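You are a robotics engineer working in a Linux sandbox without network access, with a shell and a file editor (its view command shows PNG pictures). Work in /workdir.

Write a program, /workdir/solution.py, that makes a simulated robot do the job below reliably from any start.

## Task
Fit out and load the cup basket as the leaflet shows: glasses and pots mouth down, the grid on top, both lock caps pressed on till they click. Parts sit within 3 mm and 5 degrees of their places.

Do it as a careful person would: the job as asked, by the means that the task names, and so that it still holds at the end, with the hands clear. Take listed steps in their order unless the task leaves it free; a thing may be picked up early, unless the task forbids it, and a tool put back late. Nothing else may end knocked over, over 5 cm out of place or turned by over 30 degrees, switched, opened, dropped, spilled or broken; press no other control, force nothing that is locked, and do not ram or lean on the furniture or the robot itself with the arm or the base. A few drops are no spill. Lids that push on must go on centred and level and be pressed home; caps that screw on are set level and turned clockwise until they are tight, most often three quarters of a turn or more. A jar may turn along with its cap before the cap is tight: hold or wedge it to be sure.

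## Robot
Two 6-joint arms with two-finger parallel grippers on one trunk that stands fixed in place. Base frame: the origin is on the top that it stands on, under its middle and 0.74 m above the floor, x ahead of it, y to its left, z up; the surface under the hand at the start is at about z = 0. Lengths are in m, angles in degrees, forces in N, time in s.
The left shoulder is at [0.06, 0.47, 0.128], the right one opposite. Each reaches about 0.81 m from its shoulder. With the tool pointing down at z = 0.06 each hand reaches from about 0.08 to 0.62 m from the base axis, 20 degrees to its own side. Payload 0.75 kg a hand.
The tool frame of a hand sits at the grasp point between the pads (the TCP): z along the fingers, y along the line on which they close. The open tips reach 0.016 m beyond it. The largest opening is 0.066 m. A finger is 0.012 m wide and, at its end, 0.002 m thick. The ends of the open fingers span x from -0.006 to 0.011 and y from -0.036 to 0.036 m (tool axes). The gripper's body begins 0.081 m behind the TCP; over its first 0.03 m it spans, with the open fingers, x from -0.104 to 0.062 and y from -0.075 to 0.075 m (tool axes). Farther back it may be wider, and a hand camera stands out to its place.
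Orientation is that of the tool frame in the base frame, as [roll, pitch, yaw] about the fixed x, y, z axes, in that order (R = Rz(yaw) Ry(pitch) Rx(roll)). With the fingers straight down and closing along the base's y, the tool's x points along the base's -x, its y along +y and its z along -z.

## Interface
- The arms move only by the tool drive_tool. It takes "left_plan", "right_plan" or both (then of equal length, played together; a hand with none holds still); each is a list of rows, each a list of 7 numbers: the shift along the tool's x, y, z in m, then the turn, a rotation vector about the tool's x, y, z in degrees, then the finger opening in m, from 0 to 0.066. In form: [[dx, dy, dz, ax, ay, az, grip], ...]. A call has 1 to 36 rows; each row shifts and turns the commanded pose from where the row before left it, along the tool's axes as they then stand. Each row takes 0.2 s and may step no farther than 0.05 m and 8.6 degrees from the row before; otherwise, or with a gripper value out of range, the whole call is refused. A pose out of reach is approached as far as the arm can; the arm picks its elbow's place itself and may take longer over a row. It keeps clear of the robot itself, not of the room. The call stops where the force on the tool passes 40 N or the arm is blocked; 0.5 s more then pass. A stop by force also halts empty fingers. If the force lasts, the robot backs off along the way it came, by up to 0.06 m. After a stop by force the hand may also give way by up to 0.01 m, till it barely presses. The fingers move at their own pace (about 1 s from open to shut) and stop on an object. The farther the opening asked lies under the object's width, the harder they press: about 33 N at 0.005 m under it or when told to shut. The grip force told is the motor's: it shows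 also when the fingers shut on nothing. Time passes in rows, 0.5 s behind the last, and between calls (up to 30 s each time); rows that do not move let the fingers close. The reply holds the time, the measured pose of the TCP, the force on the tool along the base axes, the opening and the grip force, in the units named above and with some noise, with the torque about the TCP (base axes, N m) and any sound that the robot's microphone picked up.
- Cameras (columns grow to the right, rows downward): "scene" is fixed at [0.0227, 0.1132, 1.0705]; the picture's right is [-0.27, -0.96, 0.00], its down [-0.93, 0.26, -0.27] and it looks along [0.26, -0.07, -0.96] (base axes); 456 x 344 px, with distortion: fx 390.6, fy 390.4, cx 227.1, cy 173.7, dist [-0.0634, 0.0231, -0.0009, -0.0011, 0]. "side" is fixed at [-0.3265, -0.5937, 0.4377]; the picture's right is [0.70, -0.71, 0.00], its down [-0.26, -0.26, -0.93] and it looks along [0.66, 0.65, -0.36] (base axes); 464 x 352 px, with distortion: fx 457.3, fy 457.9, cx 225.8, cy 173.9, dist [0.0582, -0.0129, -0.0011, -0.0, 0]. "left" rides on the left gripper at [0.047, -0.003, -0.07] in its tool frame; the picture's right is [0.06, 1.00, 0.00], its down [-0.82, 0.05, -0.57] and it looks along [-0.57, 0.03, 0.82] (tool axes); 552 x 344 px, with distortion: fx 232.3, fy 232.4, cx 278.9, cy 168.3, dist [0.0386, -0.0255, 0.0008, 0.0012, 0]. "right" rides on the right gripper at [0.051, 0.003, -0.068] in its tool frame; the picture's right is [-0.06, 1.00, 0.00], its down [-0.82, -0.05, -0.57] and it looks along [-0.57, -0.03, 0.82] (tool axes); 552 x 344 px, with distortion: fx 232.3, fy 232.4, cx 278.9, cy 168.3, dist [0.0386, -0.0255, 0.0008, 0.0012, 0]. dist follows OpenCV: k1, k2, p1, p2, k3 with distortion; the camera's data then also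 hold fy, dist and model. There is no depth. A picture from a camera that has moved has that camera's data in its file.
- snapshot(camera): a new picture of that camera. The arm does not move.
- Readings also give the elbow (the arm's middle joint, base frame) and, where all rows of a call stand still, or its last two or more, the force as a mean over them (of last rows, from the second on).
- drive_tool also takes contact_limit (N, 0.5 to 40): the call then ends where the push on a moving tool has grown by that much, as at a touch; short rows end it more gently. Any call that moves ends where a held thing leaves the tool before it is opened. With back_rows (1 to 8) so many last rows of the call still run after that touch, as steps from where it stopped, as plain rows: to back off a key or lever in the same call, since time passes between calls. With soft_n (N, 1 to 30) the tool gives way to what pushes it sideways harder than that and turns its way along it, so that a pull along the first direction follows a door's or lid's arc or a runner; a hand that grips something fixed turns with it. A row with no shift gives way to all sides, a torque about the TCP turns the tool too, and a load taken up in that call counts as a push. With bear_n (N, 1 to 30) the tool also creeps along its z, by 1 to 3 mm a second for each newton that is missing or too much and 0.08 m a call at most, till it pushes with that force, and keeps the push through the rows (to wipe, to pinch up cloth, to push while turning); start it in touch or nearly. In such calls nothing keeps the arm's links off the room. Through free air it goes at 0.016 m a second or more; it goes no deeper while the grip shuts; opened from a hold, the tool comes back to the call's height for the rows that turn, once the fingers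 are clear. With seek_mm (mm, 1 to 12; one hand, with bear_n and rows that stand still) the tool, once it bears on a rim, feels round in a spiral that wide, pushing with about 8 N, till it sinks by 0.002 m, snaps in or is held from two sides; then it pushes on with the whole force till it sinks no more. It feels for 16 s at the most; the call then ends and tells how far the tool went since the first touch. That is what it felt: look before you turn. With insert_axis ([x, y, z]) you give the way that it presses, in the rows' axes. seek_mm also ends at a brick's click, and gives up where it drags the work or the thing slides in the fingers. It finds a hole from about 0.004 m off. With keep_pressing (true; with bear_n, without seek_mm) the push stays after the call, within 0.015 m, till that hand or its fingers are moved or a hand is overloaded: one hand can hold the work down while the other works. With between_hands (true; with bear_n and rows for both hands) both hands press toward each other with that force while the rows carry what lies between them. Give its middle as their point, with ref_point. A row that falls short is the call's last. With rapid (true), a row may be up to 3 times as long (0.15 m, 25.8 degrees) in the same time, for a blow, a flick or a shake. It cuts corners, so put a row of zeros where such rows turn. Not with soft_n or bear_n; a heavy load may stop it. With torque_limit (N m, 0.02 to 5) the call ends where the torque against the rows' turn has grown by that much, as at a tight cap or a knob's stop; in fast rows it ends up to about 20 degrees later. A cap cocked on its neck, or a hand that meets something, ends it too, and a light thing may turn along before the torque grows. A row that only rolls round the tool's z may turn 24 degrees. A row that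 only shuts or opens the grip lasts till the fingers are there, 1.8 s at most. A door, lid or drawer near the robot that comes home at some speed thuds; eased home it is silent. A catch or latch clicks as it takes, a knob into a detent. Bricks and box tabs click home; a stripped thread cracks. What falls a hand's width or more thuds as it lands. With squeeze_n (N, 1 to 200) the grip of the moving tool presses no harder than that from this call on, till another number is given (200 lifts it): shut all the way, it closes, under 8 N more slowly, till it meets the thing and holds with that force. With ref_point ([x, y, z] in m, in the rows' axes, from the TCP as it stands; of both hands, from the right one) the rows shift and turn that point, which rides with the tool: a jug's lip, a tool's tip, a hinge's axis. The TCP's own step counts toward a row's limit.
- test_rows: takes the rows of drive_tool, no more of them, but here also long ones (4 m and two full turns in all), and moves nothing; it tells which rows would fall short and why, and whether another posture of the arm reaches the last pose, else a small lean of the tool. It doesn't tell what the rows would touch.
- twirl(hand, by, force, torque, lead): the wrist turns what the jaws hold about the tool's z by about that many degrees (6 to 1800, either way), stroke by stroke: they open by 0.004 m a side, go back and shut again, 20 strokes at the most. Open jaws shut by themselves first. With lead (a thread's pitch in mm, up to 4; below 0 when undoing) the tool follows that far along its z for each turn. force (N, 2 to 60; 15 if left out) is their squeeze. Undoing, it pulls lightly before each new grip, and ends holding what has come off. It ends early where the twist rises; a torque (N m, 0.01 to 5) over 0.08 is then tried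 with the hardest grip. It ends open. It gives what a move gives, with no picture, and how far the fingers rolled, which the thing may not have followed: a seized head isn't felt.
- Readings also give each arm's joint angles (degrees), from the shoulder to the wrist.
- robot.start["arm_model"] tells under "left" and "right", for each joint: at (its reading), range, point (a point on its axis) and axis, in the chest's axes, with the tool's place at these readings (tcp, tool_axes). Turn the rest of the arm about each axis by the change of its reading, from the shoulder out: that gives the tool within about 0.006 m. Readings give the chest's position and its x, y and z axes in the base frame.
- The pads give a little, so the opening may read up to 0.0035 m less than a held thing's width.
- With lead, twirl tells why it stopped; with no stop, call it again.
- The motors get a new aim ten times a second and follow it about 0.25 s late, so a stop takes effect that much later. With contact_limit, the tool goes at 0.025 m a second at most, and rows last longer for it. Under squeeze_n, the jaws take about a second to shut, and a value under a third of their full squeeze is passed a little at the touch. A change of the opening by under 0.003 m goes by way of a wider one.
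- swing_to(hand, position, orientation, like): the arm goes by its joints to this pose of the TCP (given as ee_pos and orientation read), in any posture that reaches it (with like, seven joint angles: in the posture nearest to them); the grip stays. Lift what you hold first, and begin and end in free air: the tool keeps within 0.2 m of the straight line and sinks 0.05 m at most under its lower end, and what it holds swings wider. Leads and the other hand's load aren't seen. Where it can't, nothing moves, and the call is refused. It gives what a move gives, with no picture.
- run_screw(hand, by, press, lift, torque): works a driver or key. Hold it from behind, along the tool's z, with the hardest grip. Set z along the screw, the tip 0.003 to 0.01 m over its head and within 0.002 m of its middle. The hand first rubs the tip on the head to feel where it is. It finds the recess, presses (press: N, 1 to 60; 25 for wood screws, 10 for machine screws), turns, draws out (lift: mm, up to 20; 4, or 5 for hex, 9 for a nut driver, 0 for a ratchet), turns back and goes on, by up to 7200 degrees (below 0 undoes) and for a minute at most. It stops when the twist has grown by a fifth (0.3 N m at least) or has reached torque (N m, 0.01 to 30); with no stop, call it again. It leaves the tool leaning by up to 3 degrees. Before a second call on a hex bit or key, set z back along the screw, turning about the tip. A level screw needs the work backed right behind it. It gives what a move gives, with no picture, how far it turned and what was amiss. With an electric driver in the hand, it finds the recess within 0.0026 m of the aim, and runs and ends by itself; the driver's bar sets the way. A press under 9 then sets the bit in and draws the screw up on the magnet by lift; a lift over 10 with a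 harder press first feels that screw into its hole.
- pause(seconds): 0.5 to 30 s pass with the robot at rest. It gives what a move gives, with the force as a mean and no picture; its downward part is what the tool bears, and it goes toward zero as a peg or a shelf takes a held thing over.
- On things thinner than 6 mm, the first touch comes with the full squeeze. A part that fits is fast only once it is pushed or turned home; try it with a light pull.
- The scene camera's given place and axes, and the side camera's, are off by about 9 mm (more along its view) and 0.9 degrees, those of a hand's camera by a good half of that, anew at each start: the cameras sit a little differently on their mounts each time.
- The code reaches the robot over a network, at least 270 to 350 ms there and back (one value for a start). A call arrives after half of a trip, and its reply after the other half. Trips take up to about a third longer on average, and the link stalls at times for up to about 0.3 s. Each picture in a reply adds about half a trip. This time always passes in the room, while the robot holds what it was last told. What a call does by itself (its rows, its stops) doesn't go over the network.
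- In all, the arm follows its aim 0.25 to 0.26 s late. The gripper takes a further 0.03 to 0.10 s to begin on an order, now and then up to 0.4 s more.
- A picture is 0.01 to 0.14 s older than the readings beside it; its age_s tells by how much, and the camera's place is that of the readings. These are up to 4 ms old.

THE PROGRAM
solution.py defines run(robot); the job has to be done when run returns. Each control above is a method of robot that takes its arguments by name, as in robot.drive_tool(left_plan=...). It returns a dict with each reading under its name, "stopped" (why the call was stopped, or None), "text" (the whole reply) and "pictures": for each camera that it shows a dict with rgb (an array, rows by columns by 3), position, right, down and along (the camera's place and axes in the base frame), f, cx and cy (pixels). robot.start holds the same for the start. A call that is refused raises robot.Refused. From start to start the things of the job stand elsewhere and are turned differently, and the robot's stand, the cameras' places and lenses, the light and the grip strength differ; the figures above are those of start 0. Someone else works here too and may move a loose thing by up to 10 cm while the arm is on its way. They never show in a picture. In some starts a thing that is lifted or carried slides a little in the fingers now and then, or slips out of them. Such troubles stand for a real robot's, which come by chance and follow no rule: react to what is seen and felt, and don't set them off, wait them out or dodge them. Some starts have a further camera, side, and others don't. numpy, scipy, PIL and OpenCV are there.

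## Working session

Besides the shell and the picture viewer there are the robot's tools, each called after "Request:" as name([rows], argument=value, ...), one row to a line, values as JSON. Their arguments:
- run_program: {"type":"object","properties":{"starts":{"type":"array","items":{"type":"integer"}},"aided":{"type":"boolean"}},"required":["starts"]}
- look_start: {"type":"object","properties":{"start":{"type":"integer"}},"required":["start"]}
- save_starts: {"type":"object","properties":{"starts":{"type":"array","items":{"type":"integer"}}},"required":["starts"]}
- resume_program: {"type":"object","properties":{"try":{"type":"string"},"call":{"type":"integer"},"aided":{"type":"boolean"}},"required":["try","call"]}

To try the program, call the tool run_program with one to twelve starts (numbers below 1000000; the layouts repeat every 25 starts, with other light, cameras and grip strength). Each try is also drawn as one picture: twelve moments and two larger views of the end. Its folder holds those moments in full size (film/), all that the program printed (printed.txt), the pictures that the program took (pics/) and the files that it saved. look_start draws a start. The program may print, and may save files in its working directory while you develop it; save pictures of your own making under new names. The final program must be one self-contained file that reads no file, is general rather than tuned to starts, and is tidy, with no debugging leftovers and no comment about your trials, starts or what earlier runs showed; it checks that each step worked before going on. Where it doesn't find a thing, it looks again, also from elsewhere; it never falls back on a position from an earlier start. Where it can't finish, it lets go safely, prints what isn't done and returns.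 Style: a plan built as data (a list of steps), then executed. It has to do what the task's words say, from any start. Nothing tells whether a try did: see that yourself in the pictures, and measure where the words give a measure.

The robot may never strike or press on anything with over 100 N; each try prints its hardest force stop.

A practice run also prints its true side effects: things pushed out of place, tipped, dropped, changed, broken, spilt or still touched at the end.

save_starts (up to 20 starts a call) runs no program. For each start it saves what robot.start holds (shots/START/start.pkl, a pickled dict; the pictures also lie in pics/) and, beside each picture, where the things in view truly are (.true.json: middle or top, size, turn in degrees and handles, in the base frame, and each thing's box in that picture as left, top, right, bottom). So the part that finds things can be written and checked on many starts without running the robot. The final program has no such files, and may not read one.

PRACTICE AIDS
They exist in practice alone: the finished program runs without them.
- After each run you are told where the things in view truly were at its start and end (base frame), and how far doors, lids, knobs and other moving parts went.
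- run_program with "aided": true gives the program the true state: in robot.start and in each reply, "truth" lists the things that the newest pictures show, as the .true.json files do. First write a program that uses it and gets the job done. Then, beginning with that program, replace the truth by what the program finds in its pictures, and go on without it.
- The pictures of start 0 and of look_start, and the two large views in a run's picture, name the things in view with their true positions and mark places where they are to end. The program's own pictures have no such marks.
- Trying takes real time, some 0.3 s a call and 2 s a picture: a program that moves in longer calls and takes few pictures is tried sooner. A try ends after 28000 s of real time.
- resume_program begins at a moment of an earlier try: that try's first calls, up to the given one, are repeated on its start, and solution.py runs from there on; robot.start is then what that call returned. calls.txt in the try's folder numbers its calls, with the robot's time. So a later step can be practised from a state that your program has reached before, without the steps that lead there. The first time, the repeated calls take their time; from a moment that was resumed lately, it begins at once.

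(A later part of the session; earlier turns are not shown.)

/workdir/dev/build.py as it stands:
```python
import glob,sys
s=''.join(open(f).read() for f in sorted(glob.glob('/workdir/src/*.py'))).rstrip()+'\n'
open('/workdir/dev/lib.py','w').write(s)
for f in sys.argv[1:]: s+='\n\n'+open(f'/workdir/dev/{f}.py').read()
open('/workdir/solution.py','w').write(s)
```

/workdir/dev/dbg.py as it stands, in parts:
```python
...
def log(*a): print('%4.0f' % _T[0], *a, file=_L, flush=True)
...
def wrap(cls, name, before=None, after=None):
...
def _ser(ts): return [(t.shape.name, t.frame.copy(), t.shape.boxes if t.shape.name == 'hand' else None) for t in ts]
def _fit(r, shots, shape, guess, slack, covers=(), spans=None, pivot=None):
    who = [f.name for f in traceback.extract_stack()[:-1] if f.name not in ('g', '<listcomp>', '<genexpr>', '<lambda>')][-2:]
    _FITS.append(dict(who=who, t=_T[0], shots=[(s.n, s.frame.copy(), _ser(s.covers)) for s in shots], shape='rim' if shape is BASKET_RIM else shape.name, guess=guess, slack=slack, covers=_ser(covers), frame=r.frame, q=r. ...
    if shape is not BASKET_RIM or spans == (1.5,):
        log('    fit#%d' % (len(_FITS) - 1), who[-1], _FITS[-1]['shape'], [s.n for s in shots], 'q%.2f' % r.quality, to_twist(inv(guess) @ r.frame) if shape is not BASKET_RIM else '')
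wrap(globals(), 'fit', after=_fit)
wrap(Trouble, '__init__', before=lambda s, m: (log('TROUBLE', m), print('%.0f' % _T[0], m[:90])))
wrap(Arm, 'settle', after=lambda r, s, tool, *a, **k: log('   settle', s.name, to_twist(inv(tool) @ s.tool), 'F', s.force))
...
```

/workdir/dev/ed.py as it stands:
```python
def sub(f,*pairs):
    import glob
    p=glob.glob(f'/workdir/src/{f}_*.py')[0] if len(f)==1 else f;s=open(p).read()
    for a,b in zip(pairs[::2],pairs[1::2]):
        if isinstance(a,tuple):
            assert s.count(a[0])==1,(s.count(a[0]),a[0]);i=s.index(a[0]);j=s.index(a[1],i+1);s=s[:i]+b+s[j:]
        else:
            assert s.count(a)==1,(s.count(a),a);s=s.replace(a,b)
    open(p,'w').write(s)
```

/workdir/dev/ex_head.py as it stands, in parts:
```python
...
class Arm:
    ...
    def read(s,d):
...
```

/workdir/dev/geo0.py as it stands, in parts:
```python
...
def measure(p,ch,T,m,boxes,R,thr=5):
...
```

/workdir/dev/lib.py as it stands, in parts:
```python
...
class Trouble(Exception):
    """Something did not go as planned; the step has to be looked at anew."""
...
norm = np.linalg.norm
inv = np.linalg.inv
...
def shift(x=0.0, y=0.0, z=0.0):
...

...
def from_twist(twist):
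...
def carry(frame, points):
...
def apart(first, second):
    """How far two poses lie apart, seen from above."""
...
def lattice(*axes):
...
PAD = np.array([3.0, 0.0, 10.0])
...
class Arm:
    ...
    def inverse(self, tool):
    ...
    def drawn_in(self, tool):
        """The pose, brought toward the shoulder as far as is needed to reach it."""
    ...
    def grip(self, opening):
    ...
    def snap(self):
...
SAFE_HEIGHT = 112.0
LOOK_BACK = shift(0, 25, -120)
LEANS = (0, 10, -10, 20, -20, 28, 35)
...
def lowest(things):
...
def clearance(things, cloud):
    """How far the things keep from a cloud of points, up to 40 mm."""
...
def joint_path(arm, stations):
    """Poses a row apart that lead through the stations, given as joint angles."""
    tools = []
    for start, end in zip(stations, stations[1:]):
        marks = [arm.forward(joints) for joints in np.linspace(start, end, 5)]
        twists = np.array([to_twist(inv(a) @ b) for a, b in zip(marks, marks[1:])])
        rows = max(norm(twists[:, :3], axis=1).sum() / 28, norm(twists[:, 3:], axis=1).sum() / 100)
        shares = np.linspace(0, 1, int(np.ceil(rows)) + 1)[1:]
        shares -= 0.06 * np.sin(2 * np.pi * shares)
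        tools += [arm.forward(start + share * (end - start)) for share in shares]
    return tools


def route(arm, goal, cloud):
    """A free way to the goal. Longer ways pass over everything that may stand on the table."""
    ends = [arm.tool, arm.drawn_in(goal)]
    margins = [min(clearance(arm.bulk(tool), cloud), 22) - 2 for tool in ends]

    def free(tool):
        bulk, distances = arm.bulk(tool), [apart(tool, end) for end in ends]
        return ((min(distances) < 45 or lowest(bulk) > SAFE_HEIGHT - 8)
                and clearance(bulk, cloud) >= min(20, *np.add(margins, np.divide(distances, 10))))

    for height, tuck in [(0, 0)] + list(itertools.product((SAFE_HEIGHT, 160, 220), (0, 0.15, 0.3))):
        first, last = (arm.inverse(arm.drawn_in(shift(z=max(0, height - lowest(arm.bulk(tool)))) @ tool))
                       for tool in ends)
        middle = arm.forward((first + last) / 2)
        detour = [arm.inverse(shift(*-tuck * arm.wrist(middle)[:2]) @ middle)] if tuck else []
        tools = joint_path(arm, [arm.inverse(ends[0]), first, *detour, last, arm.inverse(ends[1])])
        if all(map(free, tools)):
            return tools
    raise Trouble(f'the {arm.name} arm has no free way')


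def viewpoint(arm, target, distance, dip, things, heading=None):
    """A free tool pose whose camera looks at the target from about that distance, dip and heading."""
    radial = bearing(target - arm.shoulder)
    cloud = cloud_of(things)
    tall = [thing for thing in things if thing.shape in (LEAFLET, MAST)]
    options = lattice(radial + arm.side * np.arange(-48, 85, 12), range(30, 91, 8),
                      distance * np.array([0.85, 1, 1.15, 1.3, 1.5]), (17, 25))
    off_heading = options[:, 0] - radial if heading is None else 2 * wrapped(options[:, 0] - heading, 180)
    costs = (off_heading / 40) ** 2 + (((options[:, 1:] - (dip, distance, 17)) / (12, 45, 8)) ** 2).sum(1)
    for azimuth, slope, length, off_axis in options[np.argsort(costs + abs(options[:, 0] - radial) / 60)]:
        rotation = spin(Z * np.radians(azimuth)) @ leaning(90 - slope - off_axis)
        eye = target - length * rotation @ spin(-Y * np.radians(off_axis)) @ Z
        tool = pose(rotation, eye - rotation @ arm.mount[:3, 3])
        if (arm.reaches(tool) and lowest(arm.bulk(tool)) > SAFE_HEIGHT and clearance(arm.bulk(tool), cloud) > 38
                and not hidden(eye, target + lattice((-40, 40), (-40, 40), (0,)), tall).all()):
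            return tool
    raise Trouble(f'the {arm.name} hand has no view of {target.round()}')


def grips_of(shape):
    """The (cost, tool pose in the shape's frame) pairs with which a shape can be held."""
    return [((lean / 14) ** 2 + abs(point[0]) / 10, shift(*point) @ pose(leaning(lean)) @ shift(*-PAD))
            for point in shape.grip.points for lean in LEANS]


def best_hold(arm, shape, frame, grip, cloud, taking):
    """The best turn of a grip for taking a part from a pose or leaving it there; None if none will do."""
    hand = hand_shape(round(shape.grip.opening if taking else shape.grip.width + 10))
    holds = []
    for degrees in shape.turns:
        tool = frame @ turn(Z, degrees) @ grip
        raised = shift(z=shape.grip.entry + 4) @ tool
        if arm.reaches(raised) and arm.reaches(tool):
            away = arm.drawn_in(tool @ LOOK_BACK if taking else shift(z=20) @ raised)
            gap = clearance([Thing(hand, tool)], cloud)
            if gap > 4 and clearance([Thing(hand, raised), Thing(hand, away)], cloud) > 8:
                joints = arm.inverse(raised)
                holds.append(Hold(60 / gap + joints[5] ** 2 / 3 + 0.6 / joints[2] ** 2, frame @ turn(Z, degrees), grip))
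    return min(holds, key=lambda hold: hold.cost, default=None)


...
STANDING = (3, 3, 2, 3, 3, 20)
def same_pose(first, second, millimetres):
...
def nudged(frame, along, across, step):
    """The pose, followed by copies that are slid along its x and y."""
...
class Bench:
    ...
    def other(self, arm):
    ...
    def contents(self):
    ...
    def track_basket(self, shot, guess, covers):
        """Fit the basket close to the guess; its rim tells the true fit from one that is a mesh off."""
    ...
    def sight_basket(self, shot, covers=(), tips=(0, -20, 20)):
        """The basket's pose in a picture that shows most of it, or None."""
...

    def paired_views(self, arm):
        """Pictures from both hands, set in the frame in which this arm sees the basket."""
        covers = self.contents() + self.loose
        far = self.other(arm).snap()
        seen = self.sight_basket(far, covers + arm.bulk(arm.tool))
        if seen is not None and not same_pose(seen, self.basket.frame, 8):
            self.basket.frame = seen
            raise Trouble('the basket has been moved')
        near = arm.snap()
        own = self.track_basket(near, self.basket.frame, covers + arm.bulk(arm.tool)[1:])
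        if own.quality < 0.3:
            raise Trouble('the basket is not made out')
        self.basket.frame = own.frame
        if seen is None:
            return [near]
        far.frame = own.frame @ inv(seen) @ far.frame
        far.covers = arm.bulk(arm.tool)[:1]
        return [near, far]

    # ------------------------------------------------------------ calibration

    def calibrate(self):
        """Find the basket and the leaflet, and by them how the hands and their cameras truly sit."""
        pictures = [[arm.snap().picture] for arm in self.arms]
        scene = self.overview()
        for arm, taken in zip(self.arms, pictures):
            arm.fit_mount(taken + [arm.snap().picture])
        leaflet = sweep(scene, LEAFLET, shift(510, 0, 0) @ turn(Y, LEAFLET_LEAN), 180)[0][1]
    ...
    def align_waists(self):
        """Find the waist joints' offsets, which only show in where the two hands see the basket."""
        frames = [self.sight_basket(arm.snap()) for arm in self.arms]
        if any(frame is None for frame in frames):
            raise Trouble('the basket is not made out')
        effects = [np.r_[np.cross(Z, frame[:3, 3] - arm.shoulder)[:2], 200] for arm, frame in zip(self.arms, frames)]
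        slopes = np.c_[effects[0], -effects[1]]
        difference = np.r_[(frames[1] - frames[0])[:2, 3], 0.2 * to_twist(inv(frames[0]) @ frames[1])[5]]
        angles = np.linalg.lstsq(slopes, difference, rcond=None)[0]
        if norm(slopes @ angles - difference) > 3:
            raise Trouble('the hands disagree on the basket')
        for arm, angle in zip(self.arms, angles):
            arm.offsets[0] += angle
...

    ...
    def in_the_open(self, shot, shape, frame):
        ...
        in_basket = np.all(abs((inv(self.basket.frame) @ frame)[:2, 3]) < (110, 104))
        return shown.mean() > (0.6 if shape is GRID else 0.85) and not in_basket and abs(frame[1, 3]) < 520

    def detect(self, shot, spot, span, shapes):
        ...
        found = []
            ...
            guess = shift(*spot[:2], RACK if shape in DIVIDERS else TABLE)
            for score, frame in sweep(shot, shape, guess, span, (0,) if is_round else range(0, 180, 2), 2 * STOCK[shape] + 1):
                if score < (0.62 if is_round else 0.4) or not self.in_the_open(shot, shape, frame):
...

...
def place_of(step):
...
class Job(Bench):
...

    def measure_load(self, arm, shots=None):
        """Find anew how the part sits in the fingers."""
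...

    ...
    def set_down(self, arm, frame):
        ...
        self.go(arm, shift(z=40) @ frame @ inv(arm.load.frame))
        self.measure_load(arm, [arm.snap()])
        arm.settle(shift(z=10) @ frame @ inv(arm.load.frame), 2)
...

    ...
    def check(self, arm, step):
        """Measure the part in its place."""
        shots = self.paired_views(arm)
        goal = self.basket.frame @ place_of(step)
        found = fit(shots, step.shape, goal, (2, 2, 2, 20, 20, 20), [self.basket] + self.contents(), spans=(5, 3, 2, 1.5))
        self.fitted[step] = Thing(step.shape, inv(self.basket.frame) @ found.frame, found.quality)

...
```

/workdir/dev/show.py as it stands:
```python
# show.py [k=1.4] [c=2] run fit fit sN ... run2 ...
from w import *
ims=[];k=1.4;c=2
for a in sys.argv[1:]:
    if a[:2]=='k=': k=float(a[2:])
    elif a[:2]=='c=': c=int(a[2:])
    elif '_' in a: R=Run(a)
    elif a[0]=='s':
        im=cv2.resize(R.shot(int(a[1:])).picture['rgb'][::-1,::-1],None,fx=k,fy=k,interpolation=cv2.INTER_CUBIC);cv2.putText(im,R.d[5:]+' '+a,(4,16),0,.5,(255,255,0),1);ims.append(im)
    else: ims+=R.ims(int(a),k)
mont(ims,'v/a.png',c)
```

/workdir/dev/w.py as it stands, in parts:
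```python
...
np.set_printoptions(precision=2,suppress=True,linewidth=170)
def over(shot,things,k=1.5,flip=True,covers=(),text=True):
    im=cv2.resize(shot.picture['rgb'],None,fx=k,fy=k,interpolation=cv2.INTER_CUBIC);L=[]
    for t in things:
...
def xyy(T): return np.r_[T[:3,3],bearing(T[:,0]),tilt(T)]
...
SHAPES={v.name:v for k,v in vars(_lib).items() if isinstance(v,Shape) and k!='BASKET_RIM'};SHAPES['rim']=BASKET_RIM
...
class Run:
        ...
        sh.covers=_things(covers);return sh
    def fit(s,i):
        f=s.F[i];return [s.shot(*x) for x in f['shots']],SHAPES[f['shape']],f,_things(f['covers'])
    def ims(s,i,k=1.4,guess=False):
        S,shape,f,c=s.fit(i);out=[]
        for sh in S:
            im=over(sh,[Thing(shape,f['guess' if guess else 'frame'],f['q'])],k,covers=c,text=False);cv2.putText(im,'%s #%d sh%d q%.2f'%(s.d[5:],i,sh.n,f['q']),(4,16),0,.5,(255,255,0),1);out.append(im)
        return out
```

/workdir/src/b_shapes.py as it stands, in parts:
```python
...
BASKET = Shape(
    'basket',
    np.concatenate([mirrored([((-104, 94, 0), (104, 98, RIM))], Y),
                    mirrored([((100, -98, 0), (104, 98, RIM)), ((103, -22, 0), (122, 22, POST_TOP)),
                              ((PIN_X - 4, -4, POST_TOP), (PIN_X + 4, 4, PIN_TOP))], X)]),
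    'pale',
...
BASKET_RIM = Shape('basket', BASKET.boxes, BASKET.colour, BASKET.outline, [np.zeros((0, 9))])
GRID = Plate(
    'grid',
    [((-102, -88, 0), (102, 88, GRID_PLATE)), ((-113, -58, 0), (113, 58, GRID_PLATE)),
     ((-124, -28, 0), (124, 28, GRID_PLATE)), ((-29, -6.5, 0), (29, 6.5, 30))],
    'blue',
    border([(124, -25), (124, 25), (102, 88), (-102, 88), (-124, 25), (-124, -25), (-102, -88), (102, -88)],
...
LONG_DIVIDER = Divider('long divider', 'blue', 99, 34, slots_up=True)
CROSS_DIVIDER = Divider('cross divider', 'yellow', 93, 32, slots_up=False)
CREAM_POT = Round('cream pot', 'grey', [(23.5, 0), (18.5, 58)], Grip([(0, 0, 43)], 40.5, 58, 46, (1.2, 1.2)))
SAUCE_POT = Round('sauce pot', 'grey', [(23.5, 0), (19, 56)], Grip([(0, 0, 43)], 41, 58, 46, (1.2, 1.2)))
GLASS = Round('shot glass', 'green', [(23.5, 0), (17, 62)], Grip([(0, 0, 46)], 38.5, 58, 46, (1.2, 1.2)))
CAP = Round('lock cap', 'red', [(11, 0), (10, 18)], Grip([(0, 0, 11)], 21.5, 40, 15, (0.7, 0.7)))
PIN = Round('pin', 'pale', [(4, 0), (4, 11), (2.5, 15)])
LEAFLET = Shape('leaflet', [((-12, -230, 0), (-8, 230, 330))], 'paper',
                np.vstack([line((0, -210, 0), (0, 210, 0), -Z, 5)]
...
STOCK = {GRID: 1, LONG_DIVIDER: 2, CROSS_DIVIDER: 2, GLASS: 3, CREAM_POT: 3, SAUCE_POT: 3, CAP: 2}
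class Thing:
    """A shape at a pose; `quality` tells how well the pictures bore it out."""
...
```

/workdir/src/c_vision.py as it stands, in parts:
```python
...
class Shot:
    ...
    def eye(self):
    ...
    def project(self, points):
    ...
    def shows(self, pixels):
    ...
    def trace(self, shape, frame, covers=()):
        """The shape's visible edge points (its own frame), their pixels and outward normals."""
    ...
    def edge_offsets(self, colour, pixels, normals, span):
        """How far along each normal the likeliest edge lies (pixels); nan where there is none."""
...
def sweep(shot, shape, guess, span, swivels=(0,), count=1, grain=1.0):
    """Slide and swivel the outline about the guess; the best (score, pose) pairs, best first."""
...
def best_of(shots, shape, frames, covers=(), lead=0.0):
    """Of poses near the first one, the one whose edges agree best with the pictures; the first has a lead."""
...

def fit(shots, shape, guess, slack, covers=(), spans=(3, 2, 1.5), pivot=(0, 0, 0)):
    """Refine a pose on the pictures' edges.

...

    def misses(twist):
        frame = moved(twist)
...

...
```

View /workdir/v/a.png

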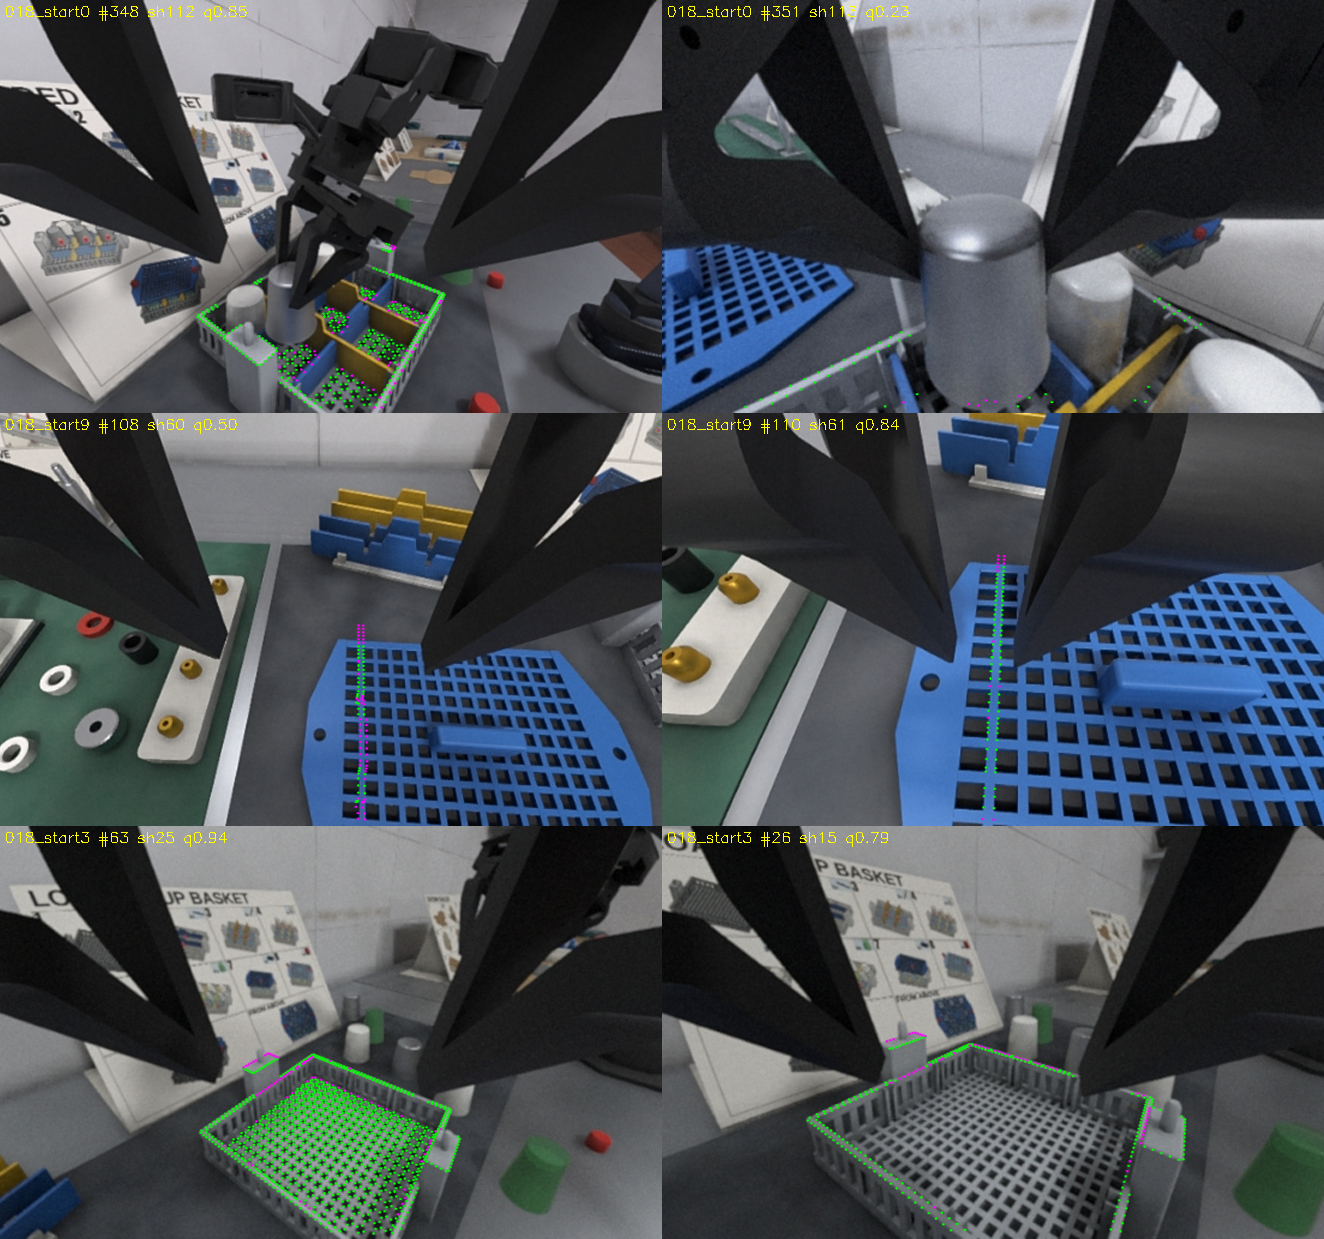

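```bash
cd /workdir && ./py - <<'E'
from ed import sub
s=open('src/c_vision.py').read();i=s.index('def fit(shots')
open('src/c_vision.py','w').write(s[:i]+'''def adjust(sightings, slack, spans):
    """Find the values with which shapes lie best on the edges in pictures.

    A sighting is a shot, a shape, its pose as a function of the values, and what may cover it.
    `slack` is how far each value may be from zero. Returns the values and, for each sighting,
    how many of its edge points were found and how many should show.
    """
    def misses(values):
        return [((shot.project(carry(pose_at(values), points)) - targets) * normals).sum(1)
                for (shot, _, pose_at, _), (points, targets, normals) in zip(sightings, matches)]

    values, stiffness = np.zeros(len(slack)), np.diag(1 / np.square(slack))
    for span in spans:
        matches, visible = [], []
        for shot, shape, pose_at, covers in sightings:
            points, pixels, normals = shot.trace(shape, pose_at(values), covers)
            offsets = shot.edge_offsets(shape.colour, pixels, normals, span) if len(points) else np.zeros(0)
            found = ~np.isnan(offsets)
            matches.append((points[found], (pixels + offsets[:, None] * normals)[found], normals[found]))
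            visible.append(len(points))
        errors = np.concatenate(misses(values))
        slopes = np.stack([np.concatenate(misses(values + step)) - errors for step in 0.01 * np.eye(len(slack))], 1) / 0.01
        for _ in range(4):
            weighted = slopes.T / (1 + (3 * errors / span) ** 2) / 0.6 ** 2
            step = -np.linalg.solve(weighted @ slopes + stiffness, weighted @ errors + stiffness @ values)
            values, errors = values + step, errors + slopes @ step
    return values, np.array([(abs(errors) < 0.8).sum() for errors in misses(values)]), np.array(visible)


def twisted(frame, twist, pivot=(0, 0, 0)):
    """The pose moved by a twist about a pivot, both given in its own frame."""
    return frame @ shift(*pivot) @ from_twist(twist) @ shift(*np.negative(pivot))


def fit(shots, shape, guess, slack, covers=(), spans=(3, 2, 1.5), pivot=(0, 0, 0)):
    """Refine a pose that may be off by the twist `slack`. The quality is the share of the edge that was found."""
    twist, found, visible = adjust([(shot, shape, lambda twist: twisted(guess, twist, pivot), covers) for shot in shots],
                                   slack, spans)
    return Thing(shape, twisted(guess, twist, pivot), found.sum() / max(visible.sum(), 0.4 * len(shape.outline)))


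''')
sub('f',('    def paired_views','    # ------------------------------------------------------------ calibration'),'''    def measure(self, arm, shape, guesses, slack, pivot=(0, 0, 0)):
        """Measure a part at the basket, and the basket with it, from both hands.

        `guesses()` gives poses that the part may have, the likeliest first.
        """
        load, things = arm.bulk(arm.tool)[1:], self.contents() + self.loose
        far = self.other(arm).snap()
        far.covers = arm.bulk(arm.tool)[:1]
        seen = self.sight_basket(far, things + load)
        if seen is None:
            raise Trouble('the basket is not made out')
        if not same_pose(seen, self.basket.frame, 10):
            self.basket.frame = seen
            raise Trouble('the basket has been moved')
        near = arm.snap()
        guess = self.basket.frame if same_pose(seen, self.basket.frame, 4) else seen
        basket = self.basket.frame = self.track_basket(near, guess, things + load).frame
        far.frame = basket @ inv(seen) @ far.frame
        covers = [self.basket] + self.contents()
        frame = best_of([near, far], shape, guesses(), covers, lead=2)

        def basket_at(values):
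            return twisted(basket, values[:6])

        def part_at(values):
            return twisted(frame, values[6:], pivot)

        values, found, visible = adjust(
            [(near, BASKET, basket_at, things + [Thing(shape, frame)]), (near, shape, part_at, covers),
             (far, shape, lambda values: basket @ inv(basket_at(values)) @ part_at(values), covers + self.loose)],
            np.r_[1.5, 1.5, 1.5, 5, 5, 5, slack], spans=(5, 3, 2, 1.5))
        self.basket.frame = basket_at(values)
        return Thing(shape, part_at(values), found[1:].sum() / max(visible[1:].sum(), 20))

''','> 3:\n            raise Trouble(\'the hands','> 10:\n            raise Trouble(\'the hands',
'''        return shown.mean() > (0.6 if shape is GRID else 0.85) and not in_basket and abs(frame[1, 3]) < 520''',
'''        grids = [thing for thing in self.loose if thing.shape is GRID and shape is LONG_DIVIDER]
        return (shown.mean() > (0.6 if shape is GRID else 0.85) and not in_basket and abs(frame[1, 3]) < 520
                and clearance(grids, carry(frame, [(0, 0, 0)])) > 10)''',
'2 * STOCK[shape] + 1)','4 * STOCK[shape])')
sub('g',('    def measure_load','    def miss'),'''    def measure_load(self, arm, at_basket=True):
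        """Find anew how the part sits in the fingers."""
        shape = arm.load.shape
        pad = arm.tool @ shift(*PAD)
        frames = [twisted(pad, np.array([x, 0, z, 0, angle, 0])) @ shift(*-PAD) @ arm.load.frame for x, z, angle
                  in lattice(np.r_[0:7:1.5, -6:0:1.5], np.r_[0:10:1.5, -6:0:1.5], np.r_[0:181:20, -180:0:20])]
        slack, pivot = (2, 0.3, 2, 8, 40, 0.01 if isinstance(shape, Round) else 8), carry(inv(arm.load.frame), PAD)
        if at_basket:
            found = self.measure(arm, shape, lambda: frames, slack, pivot)
        else:
            shots = [arm.snap()]
            found = fit(shots, shape, best_of(shots, shape, frames, lead=2), slack, spans=(5, 3, 2), pivot=pivot)
        if found.quality < 0.4:
            raise Trouble(f'the {shape.name} is not made out in the fingers')
        arm.load.frame = inv(arm.tool) @ found.frame

''','self.measure_load(arm, [arm.snap()])','self.measure_load(arm, at_basket=False)',
('''        shots = self.paired_views(arm)
        goal''','        self.fitted[step] ='),'''        found = self.measure(arm, step.shape, lambda: nudged(self.basket.frame @ place_of(step), 6, 6, 1.5),
                             (2, 2, 2, 20, 20, 20))
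''','grip.width + 10','grip.width + RELEASE')
sub('e',('def route(','def viewpoint'),'''def route(arm, goal, cloud):
    """The freest way to the goal. Longer ways pass over everything that may stand on the table."""
    ends = [arm.tool, arm.drawn_in(goal)]
    margins = np.array([min(clearance(arm.bulk(tool), cloud), 22) - 2 for tool in ends])

    def station(tool, height, tuck):
        wrist = arm.wrist(tool)[:2]
        raised = arm.drawn_in(shift(z=max(0, height - lowest(arm.bulk(tool)))) @ tool)
        return arm.inverse(shift(*-wrist * np.clip(tuck, 0, max(norm(wrist) - 220, 0)) / norm(wrist)) @ raised)

    def freedom(tool):
        bulk, distances = arm.bulk(tool), np.array([apart(tool, end) for end in ends])
        if distances.min() > 45 and lowest(bulk) < SAFE_HEIGHT - 8:
            return 0
        return (clearance(bulk, cloud) + 3) / max(min(20, *(margins + distances / 10)) + 3, 0.1)

    best = (0.35, None)
    for height, tuck in [(0, 0)] + list(itertools.product((SAFE_HEIGHT, 160, 220), (0, 40, 100, 180))):
        first, last = ([station(tool, height, min(tuck, 30)), station(tool, height, tuck)] for tool in ends)
        tools = joint_path(arm, [arm.inverse(ends[0]), *first, *last[::-1], arm.inverse(ends[1])])
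        best = max(best, (min(map(freedom, tools), default=1), tools), key=lambda option: option[0])
        if best[0] >= 1:
            break
    if best[1] is None:
        raise Trouble(f'the {arm.name} arm has no free way')
    return best[1]


''','shape.grip.width + 10','shape.grip.width + RELEASE','LOOK_BACK =','RELEASE = 7.0\nLOOK_BACK =',
'abs(point[0]) / 10,','3 * rank,','for point in shape.grip.points for','for rank, point in enumerate(shape.grip.points) for',
'if gap > 4 and','if gap > 3 and','int(np.ceil(rows))','int(np.ceil(rows - 0.001))')
sub('b','[(0, 0, 43)], 40.5','[(0, 0, 43), (0, 0, 47)], 40.5','[(0, 0, 43)], 41','[(0, 0, 43), (0, 0, 47)], 41','[(0, 0, 46)]','[(0, 0, 46), (0, 0, 52)]','(-12, -230, 0), (-8, 230, 330)','(-10, -218, 0), (-6, 218, 330)')
sub('dev/dbg.py',('def _fit(','wrap(Trouble'),'''def _fit(r, sightings, slack, spans):
    who = [f.name for f in traceback.extract_stack()[:-1] if f.name not in ('g', '<listcomp>', '<genexpr>', '<lambda>', 'fit', 'measure')][-1]
    nm = lambda s: 'rim' if s is BASKET_RIM else s.name
    _FITS.append(dict(who=who, t=_T[0], slack=slack, S=[(s.n, s.frame.copy(), _ser(list(s.covers) + list(c)), nm(shape), at(r[0] * 0), at(r[0]), a, b) for (s, shape, at, c), a, b in zip(sightings, r[1], r[2])]))
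    if who not in ('basket_guesses',) and not (who == 'track_basket' and len(spans) == 2):
        log('    fit#%d' % (len(_FITS) - 1), who, ' '.join('%s[%d] %d/%d' % (x[3], x[0], x[6], x[7]) for x in _FITS[-1]['S']), r[0] if slack[0] > .01 else '')
wrap(globals(), 'adjust', after=_fit)
''')
s=open('dev/w.py').read();i=s.index('    def fit(s,i)')
open('dev/w.py','w').write(s[:i]+'''    def fit(s,i):
        "list of (shot with covers, shape, guess, frame)"
        return [(s.shot(*x[:3]),SHAPES[x[3]],x[4],x[5]) for x in s.F[i]['S']]
    def ims(s,i,k=1.4,guess=False):
        D={}
        for sh,shape,g,f in s.fit(i): D[sh.n]=over(sh,[Thing(shape,g if guess else f)],k,text=False,flip=False,im=D.get(sh.n))
        for n in D:
            D[n]=D[n][::-1,::-1].copy();cv2.putText(D[n],'%s #%d sh%d'%(s.d[5:],i,n),(4,16),0,.5,(255,255,0),1)
        return list(D.values())
''')
sub('dev/w.py','text=True):\n    im=cv2.resize(shot.picture[\'rgb\'],None,fx=k,fy=k,interpolation=cv2.INTER_CUBIC)','text=True,im=None):\n    im=im if im is not None else cv2.resize(shot.picture[\'rgb\'],None,fx=k,fy=k,interpolation=cv2.INTER_CUBIC)')
E
python3 dev/build.py dbg; cat > dev/t.py <<'E'
from w import *
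R=Run('018_start9');sh=R.shot(29);T=[]
for sc,fr in sweep(sh,LONG_DIVIDER,shift(520,330,5),200,range(0,180,2),8):
    f=fit([sh],LONG_DIVIDER,best_of([sh],LONG_DIVIDER,nudged(fr,12,6,1.2)),STANDING);print(round(sc,2),xyy(fr),xyy(f.frame),round(f.quality,2),sh.shows(sh.project(carry(fr,LONG_DIVIDER.outline[:,:3]))).mean())
E
./py dev/t.py
```

```text
0.78 [480.42 345.01   5.    74.     0.  ] [481.21 345.32   7.11  74.63   0.01] 0.86 1.0
0.6 [453.13 351.84   5.    76.     0.  ] [452.43 353.99   7.65  74.68   0.02] 0.8 0.75
0.41 [513.18 458.28   5.    74.     0.  ] [513.   458.45   3.85  74.6    0.01] 0.36 1.0
0.4 [484.52 467.83   5.    74.     0.  ] [479.41 454.34   5.47  75.03   0.02] 0.32 0.9880952380952381
0.39 [450.4  230.38   5.    76.     0.  ] [450.64 230.51   4.15  74.98   0.01] 0.3 1.0
0.25 [481.79 489.67   5.    80.     0.  ] [485.08 498.05   5.26  79.05   0.01] 0.17 0.7380952380952381
0.23 [434.02 200.35   5.    70.     0.  ] [443.49 212.22   5.19  73.49   0.01] 0.25 1.0
0.23 [450.4  269.95   5.    66.     0.  ] [460.8  278.35   5.22  70.74   0.02] 0.35 0.8809523809523809
```

Request:
run_program(starts=[0,3,4,5,9,14], aided=true)

```text
start 0: the program ran to its end; ended at 865 s after 518 calls; force stops 0; side effects: none; picture: runs/019_start0/film.png
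truly, at the start (base frame, m): 
truly, at the end (base frame, m): cup basket middle [0.294, 0.064, 0.048], turned 75.0 degrees; long divider middle [0.325, 0.055, 0.03], turned -105.0 degrees; cross divider middle [0.285, 0.031, 0.03], turned -15.0 degrees; long divider middle [0.263, 0.071, 0.03], turned -105.0 degrees; cross divider middle [0.303, 0.096, 0.03], turned -15.0 degrees; shot glass middle [0.251, 0.144, 0.038], turned 133.0 degrees; shot glass middle [0.232, 0.08, 0.038], turned 54.0 degrees; shot glass middle [0.215, 0.014, 0.038], turned 137.0 degrees; sauce pot middle [0.306, 0.122, 0.035], turned 76.0 degrees; sauce pot middle [0.296, 0.066, 0.035], turned 53.0 degrees; sauce pot middle [0.277, 0.0, 0.035], turned 106.0 degrees; cream pot middle [0.339, -0.017, 0.036], turned 20.0 degrees; cream pot middle [0.354, 0.047, 0.036], turned 13.0 degrees; cream pot middle [0.374, 0.113, 0.036], turned 127.0 degrees; cover grid middle [0.294, 0.063, 0.091], turned -105.0 degrees; lock cap middle [0.092, -0.138, 0.009], turned 137.0 degrees
864 the basket is not made out

end t=864 cpu=59 shots=181

start 3: the program ran to its end; ended at 439 s after 250 calls; force stops 0; side effects: none; picture: runs/019_start3/film.png
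truly, at the start (base frame, m): 
truly, at the end (base frame, m): 
439 the cream pot is not where it was

end t=439 cpu=33 shots=103

start 4: the program ran to its end; ended at 286 s after 174 calls; force stops 0; side effects: cross divider is still touched; picture: runs/019_start4/film.png
truly, at the start (base frame, m): 
truly, at the end (base frame, m): 
285 the cross divider does not go in

end t=285 cpu=21 shots=83

start 5: the program ran to its end; ended at 215 s after 116 calls; force stops 0; side effects: long divider is still touched; picture: runs/019_start5/film.png
truly, at the start (base frame, m): 
truly, at the end (base frame, m): 
213 the long divider does not go in

end t=213 cpu=25 shots=57

start 9: the program ran to its end; ended at 627 s after 397 calls; force stops 0; side effects: none; picture: runs/019_start9/film.png
truly, at the start (base frame, m): 
truly, at the end (base frame, m): 
626 the shot glass is not where it was

end t=626 cpu=23 shots=141

start 14: the program ran to its end; ended at 129 s after 79 calls; force stops 0; side effects: long divider is still touched; picture: runs/019_start14/film.png
truly, at the start (base frame, m): 
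truly, at the end (base frame, m): 
128 the long divider does not go in

end t=128 cpu=13 shots=43
```

```bash
cd /workdir && grep -h 'CHECK' runs/019_start0/log.txt; sed -n '/STEP sauce pot (-68/,/STEP sauce pot (0/p' runs/019_start0/log.txt | grep -v 'sight_b' | cut -c1-190 | tail -22; for s in 0 3 4 5 9 14; do echo == $s; ./tl 019_start$s 14 210 | grep -v 'track_b\|sight_b\| go ' | tail -7; done
```

```text
 167   CHECK long divider [  0.4  -0.4  -0.3 -15.6   3.5   2. ] q0.78
 214   CHECK long divider [ 0.9  0.5  0.5 -3.3  4.1  0.4] q0.86
 269   CHECK cross divider [-1.3  0.1  0.5 13.7  0.8  1.3] q0.83
 321   CHECK cross divider [-0.6 -0.4  0.8  5.8 -0.1 -0.5] q0.83
 372   CHECK cream pot [ -0.    1.1  -1.2   7.5 -10.6   2.8] q0.86
 419   CHECK cream pot [  1.1  -2.1  -1.1 -10.4 -15.4  -0.5] q0.92
 467   CHECK cream pot [ -0.5   0.1  -1.2   0.2 -14.6   0.1] q0.92
 532   CHECK sauce pot [  6.2  -7.8   1.9 -19.3  12.7   1. ] q0.58
 584   CHECK sauce pot [ -2.4   1.2  -1.7 -15.   -4.2   0.1] q0.79
 634   CHECK sauce pot [ -0.4   0.3  -1.4   3.7 -25.3   0.1] q0.79
 694   CHECK shot glass [  3.5   4.6  -2.5  27.6 -31.2  -0.6] q0.72
 752   CHECK shot glass [ 0.6  0.4 -0.6  9.  -4.  -0.1] q0.74
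 803   CHECK shot glass [-0.1  0.7 -0.6  7.8  2.5 -0.8] q0.70
 509    settle right [-3.1  0.8 -2.3 -3.8 -9.6  2.1] F [ 4.1 10.4  0.1]
 509     fit#314 track_basket basket[112] 431/481 [-0.2 -0.4  0.8 -7.3 -1.8 -5.4]
 509     fit#317 track_basket basket[113] 32/37 [-0.2  0.4 -0.9  2.8 -0.5  1. ]
 509     fit#319 measure_load basket[113] 32/38 sauce pot[113] 38/58 sauce pot[112] 31/33 [-0.3  0.7 -0.4 -2.7 -1.   1.8 -0.3  0.2  0.   1.5  4.1 -0. ]
 509   miss [ 2.7  0.5 54.9  6.9 -6.6 -2.3] F [ 4.1 10.4  0.1] pad [ 3.1  0.3 41.6] w 38.8
 518    settle right [ 0.7 -0.2  1.3 -0.4 -1.6 -2.8] F [-1.6 -4.8 -1.8]
 518     fit#320 track_basket basket[114] 414/461 [-0.8 -0.5  0.6 -7.6 -0.9 -7.2]
 518     fit#323 track_basket basket[115] 38/40 [-0.3  1.6 -1.2  0.7 -0.7 -3.7]
 518     fit#325 measure_load basket[115] 37/40 sauce pot[115] 35/60 sauce pot[114] 31/34 [ 0.2 -0.2  0.1  0.3  1.  -0.8  0.2  0.1 -0.   3.5 -3.4 -0. ]
 518   miss [-0.2  0.6 49.7  3.8 -4.2  6.6] F [-1.6 -4.8 -1.8] pad [ 3.   0.2 41.6] w 38.8
 523    settle right [-0.3 -0.1  0.4  2.8  1.8 -2. ] F [-2.7 -6.2 -0.5]
 523     fit#326 track_basket basket[116] 316/351 [-0.7 -0.1  0.6 -8.5  0.2 -2.7]
 523     fit#329 track_basket basket[117] 59/76 [ 0.7 -0.3 -0.   1.3  4.4  2. ]
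 523     fit#331 measure_load basket[117] 62/82 sauce pot[117] 39/63 sauce pot[116] 3/5 [ 0.2 -0.1  0.1 -0.   0.2 -1.3  0.1  0.1 -0.2  7.7 -2.1 -0. ]
 523   miss [ 8.8  0.4  0.3  2.7  4.4 -1.2] F [-2.7 -6.2 -0.5] pad [-5.9  0.2 45.6] w 38.8
 528    grip right 48.0 47.8 F [ 2.7  7.5 -1.5]
 532    grip right 66.0 65.8 F [ 2.3  8.4 -0.8]
 532     fit#332 track_basket basket[118] 371/448 [-0.4  0.2  0.4 -8.9 -0.3 -5. ]
 532     fit#335 track_basket basket[119] 105/161 [-0.2  0.1  0.  -5.8 -5.6  6.9]
 532     fit#337 check basket[119] 79/84 sauce pot[119] 20/62 sauce pot[118] 39/39 [ -0.2   0.1  -0.1   1.2  -1.3  -1.    0.   -1.7   1.8 -18.1  11.4  -0. ]
 532   CHECK sauce pot [  6.2  -7.8   1.9 -19.3  12.7   1. ] q0.58
 532 STEP sauce pot (0, 0, 4.0, 0) cpu 35
== 0
 851   miss [ 0.6  0.8 11.5 -6.9  2.   6.2] F [0.2 0.3 0.2] pad [ 2.4 -0.  25.4] w 13.3
 859    grip left 19.0 19.3 F [ 4.  -6.   0.5]
 864    grip left 66.0 66.0 F [ 2.4 -5.5 -0.2]
 864 TROUBLE the basket is not made out
== 3
 422    grip left 66.0 65.5 F [-1.1  0.2 -2.2]
 422     fit#251 check basket[101] 528/585 cross divider[101] 72/84 cross divider[100] 94/106 [-0.   0.   0.   0.1  0.1  0.  -1.  -0.1  0.3 -4.6 -0.3 -0.6]
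 422   CHECK cross divider [-1.  -0.1  0.3 -4.7 -0.3 -0.7] q0.87
 422 STEP cream pot (-68, 64, 4.0, 0) cpu 32
 432   pick left [151.9 -73.    2.6  -0.    0. ] lean 0 at [ 0.  0. 43.] cost 4.5
 439     fit#252 pick cream pot[102] 2/82 [ 2.1 -1.6  0.4  0.1  0.1  0. ]
 439 TROUBLE the cream pot is not where it was
== 4
 279     fit#199 measure_load basket[78] 528/559 cross divider[78] 60/73 cross divider[77] 75/130 [ 0.   0.  -0.  -0.1  0.1  0.  -0.8  0.  -0.   7.4 -0.1 -0.4]
 279   miss [-0.8  0.5 40.6  8.4  1.4  0.5] F [ 4.8 -7.1 -0.3] pad [ 4.3 -0.3 24.6] w 3.0
 282    settle left [-0.3 -0.4  0.5  2.1 -2.  -0.2] F [ 5.4 -7.8 -0.6]
 282     fit#205 measure_load basket[80] 513/543 cross divider[80] 59/72 cross divider[79] 74/129 [ 0.   0.  -0.  -0.1  0.1  0.  -0.8  0.  -0.1  2.7  0.7  0.5]
 282   miss [-0.5 -0.1 40.9  0.3 -3.2  0.9] F [ 5.4 -7.8 -0.6] pad [ 5.2 -0.3 24.6] w 3.0
 285     fit#211 measure_load basket[82] 503/532 cross divider[82] 67/79 cross divider[81] 70/125 [ 0.   0.  -0.  -0.1  0.1  0.  -0.2 -0.   0.6  0.6 -8.9  3. ]
 285   miss [  3.8  -1.2  32.1  -5.6 -53.5   6.2] F [-0.2 -0.1  5.3] pad [ 2.4 -0.2 24.2] w 3.0
== 5
 207     fit#139 measure_load basket[52] 432/461 long divider[52] 67/80 long divider[51] 108/137 [ 0.  -0.  -0.   0.6  0.1  0.2 -1.1  0.  -0.   5.8  1.6  0.2]
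 207   miss [-0.8  0.4 40.3  4.2  4.9  1.4] F [-2.6  6.5 -0.6] pad [ 3.3 -0.  29.8] w 3.4
 210    settle left [-0.  -0.5  0.  -0.7  2.9 -3.3] F [-0.8  0.9 -2.6]
 210     fit#145 measure_load basket[54] 439/460 long divider[54] 66/80 long divider[53] 111/137 [ 0.  -0.  -0.   0.5  0.3  0.2 -0.2 -0.  -0.3  0.5  0.1 -0.5]
 210   miss [-0.1 -0.3 41.2  1.3  1.7  1.3] F [-0.8  0.9 -2.6] pad [ 3.5 -0.  30.1] w 3.4
 213     fit#151 measure_load basket[56] 398/424 long divider[56] 71/89 long divider[55] 105/136 [ 0.  -0.  -0.   0.2  0.   0.1  0.2 -0.   0.8 -2.3  0.5 -7.9]
 213   miss [  1.    0.5  31.3  -3.7 -56.5  -6.8] F [-1.2  2.9  3.7] pad [ 3.3  0.  29.3] w 3.4
== 9
 610 STEP shot glass (-68, -64, 4.0, 0) cpu 21
 619   pick left [135.9 -18.4  -0.9  -0.    0.1] lean 0 at [ 0.  0. 46.] cost 2.3
 623     fit#372 pick shot glass[139] 87/95 [ 0.1  0.4  0.4  3.5 -3.9  0. ]
 626    settle left [-0.6  0.8 -0.6  3.3 -3.1 -4. ] F [-0.2 -0.3  1.6]
 626     fit#373 pick shot glass[139] 89/95 shot glass[140] 0/92 [ 0.1  0.1  0.1  2.1 -2.3  0. ]
 626     fit#374 pick shot glass[140] 0/92 [0. 0. 0. 0. 0. 0.]
 626 TROUBLE the shot glass is not where it was
== 14
 121     fit#93 measure_load basket[38] 511/547 long divider[38] 67/75 long divider[37] 121/137 [  0.   -0.    0.    0.4   0.3   0.1  -0.2  -0.1   0.7  11.6 -16.6   1.5]
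 125    settle left [-0.1 -0.5 -0.2 -4.8 -0.3 -3. ] F [-0.1 -1.2  1.8]
 125     fit#99 measure_load basket[40] 447/477 long divider[40] 65/75 long divider[39] 126/139 [ 0.  -0.   0.   0.3  0.3  0.2 -0.1  0.   0.1  1.1 -1.5  0.4]
 125   miss [-0.  -0.2 41.5  5.  -1.6  3.9] F [-0.1 -1.2  1.8] pad [ 1.3  0.  31.2] w 3.1
 128     fit#105 measure_load basket[42] 430/454 long divider[42] 64/75 long divider[41] 127/138 [  0.   -0.    0.    0.1   0.2   0.1   0.1  -0.   -0.1  -2.5 -24.1   0.1]
 128   miss [  1.2   1.2  32.1  -3.2 -29.3   2.3] F [-0.3  0.6  4.2] pad [ 1.2  0.1 31.3] w 3.1
```

```bash
cd /workdir && sed -n '/STEP grid/,/Traceback/p' runs/019_start0/log.txt | grep -v 'track_b\| go ' | cut -c1-190 | head -32;  ./py dev/show.py k=1.2 019_start0 $(grep 'measure_load.*grid' runs/019_start0/log.txt | sed -n '2s/.*fit#\([0-9]*\).*/\1/p') $(grep 'measure_load.*glass' runs/019_start0/log.txt | sed -n '2s/.*fit#\([0-9]*\).*/\1/p') 019_start9 s140 019_start3 252
```

```text
 803 STEP grid (0, 0, 72.0, 0) cpu 47
 812   pick left [229.5 368.3   3.2  86.1   0.2] lean 0 at [ 0.  0. 16.] cost 2.1
 816     fit#489 pick grid[170] 293/295 [ 0.  -0.1 -0.1  0.4 -3.1  1.4]
 819    settle left [ 1.1  0.1 -1.1 -1.9 -2.7  3.5] F [0.3 0.4 1.7]
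 819     fit#490 pick grid[170] 292/295 grid[171] 195/196 [ 0.1 -0.2 -0.1  0.7 -1.6 -0.3]
 819     fit#491 pick grid[171] 196/196 [ 0.  -0.1  0.   0.1  0.  -1. ]
 821    settle left [-0.1  0.5  0.1 -3.  -3.   0.5] F [-0.7  0.9  1.2]
 826    settle left [-0.2  0.7 -0.5 -2.2 -0.5  1.8] F [ 0.4 -0.7  0.9]
 828    grip left 0 13.3 F [ 3.  -2.   2.8]
 834     fit#494 sight_basket rim[172] 170/175 
 834     fit#497 measure_load basket[173] 0/0 grid[173] 153/158 grid[172] 227/441 [ -1.2   1.6   0.7   6.   -7.2 -10.6  -0.7  -0.   -0.8   4.9 -12.    0.7]
 837    settle left [ 0.2 -0.3  0.2  0.5 -3.7 -3.1] F [-2.9  6.4 -3.5]
 837     fit#500 sight_basket rim[174] 120/138 
 837     fit#503 measure_load basket[175] 0/0 grid[175] 153/158 grid[174] 345/457 [ 0.5  0.2 -0.1 -1.5  6.  -4.   0.   0.   0.  -0.9  0.4 -0.1]
 837   miss [-1.2 -0.6 24.   0.6 -9.3  7. ] F [-2.9  6.4 -3.5] pad [ 2.4  0.  25.4] w 13.3
 843    settle left [-0.2  0.3 -0.4  0.2  1.2 -0.1] F [ 3.  -4.  -1.9]
 843     fit#506 sight_basket rim[176] 117/138 
 843     fit#510 sight_basket rim[176] 2/9 
 843     fit#514 sight_basket rim[176] 0/0 
 843     fit#518 sight_basket rim[176] 0/3 
 843     fit#522 sight_basket rim[176] 2/12 
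 843     fit#525 measure_load basket[177] 0/0 grid[177] 154/158 grid[176] 349/461 [ 0.   0.2  0.2 -0.   5.5 -0.3 -0.  -0.   0.  -0.1 -0.1  0.2]
 843   miss [-0.3  0.1 24.2 -0.2 -4.3  0.7] F [ 3.  -4.  -1.9] pad [ 2.4  0.  25.4] w 13.3
 851     fit#528 sight_basket rim[178] 92/115 
 851     fit#532 sight_basket rim[178] 4/4 
 851     fit#536 sight_basket rim[178] 4/4 
 851     fit#540 sight_basket rim[178] 9/65 
 851     fit#544 sight_basket rim[178] 4/4 
 851     fit#547 measure_load basket[179] 0/0 grid[179] 155/157 grid[178] 353/458 [-0.8  0.7  0.5  6.9  2.  -4.4 -0.   0.1  0.  -0.6 -0.3  0.1]
 851   miss [ 0.6  0.8 11.5 -6.9  2.   6.2] F [0.2 0.3 0.2] pad [ 2.4 -0.  25.4] w 13.3
 859    grip left 19.0 19.3 F [ 4.  -6.   0.5]
 864    grip left 66.0 66.0 F [ 2.4 -5.5 -0.2]
```

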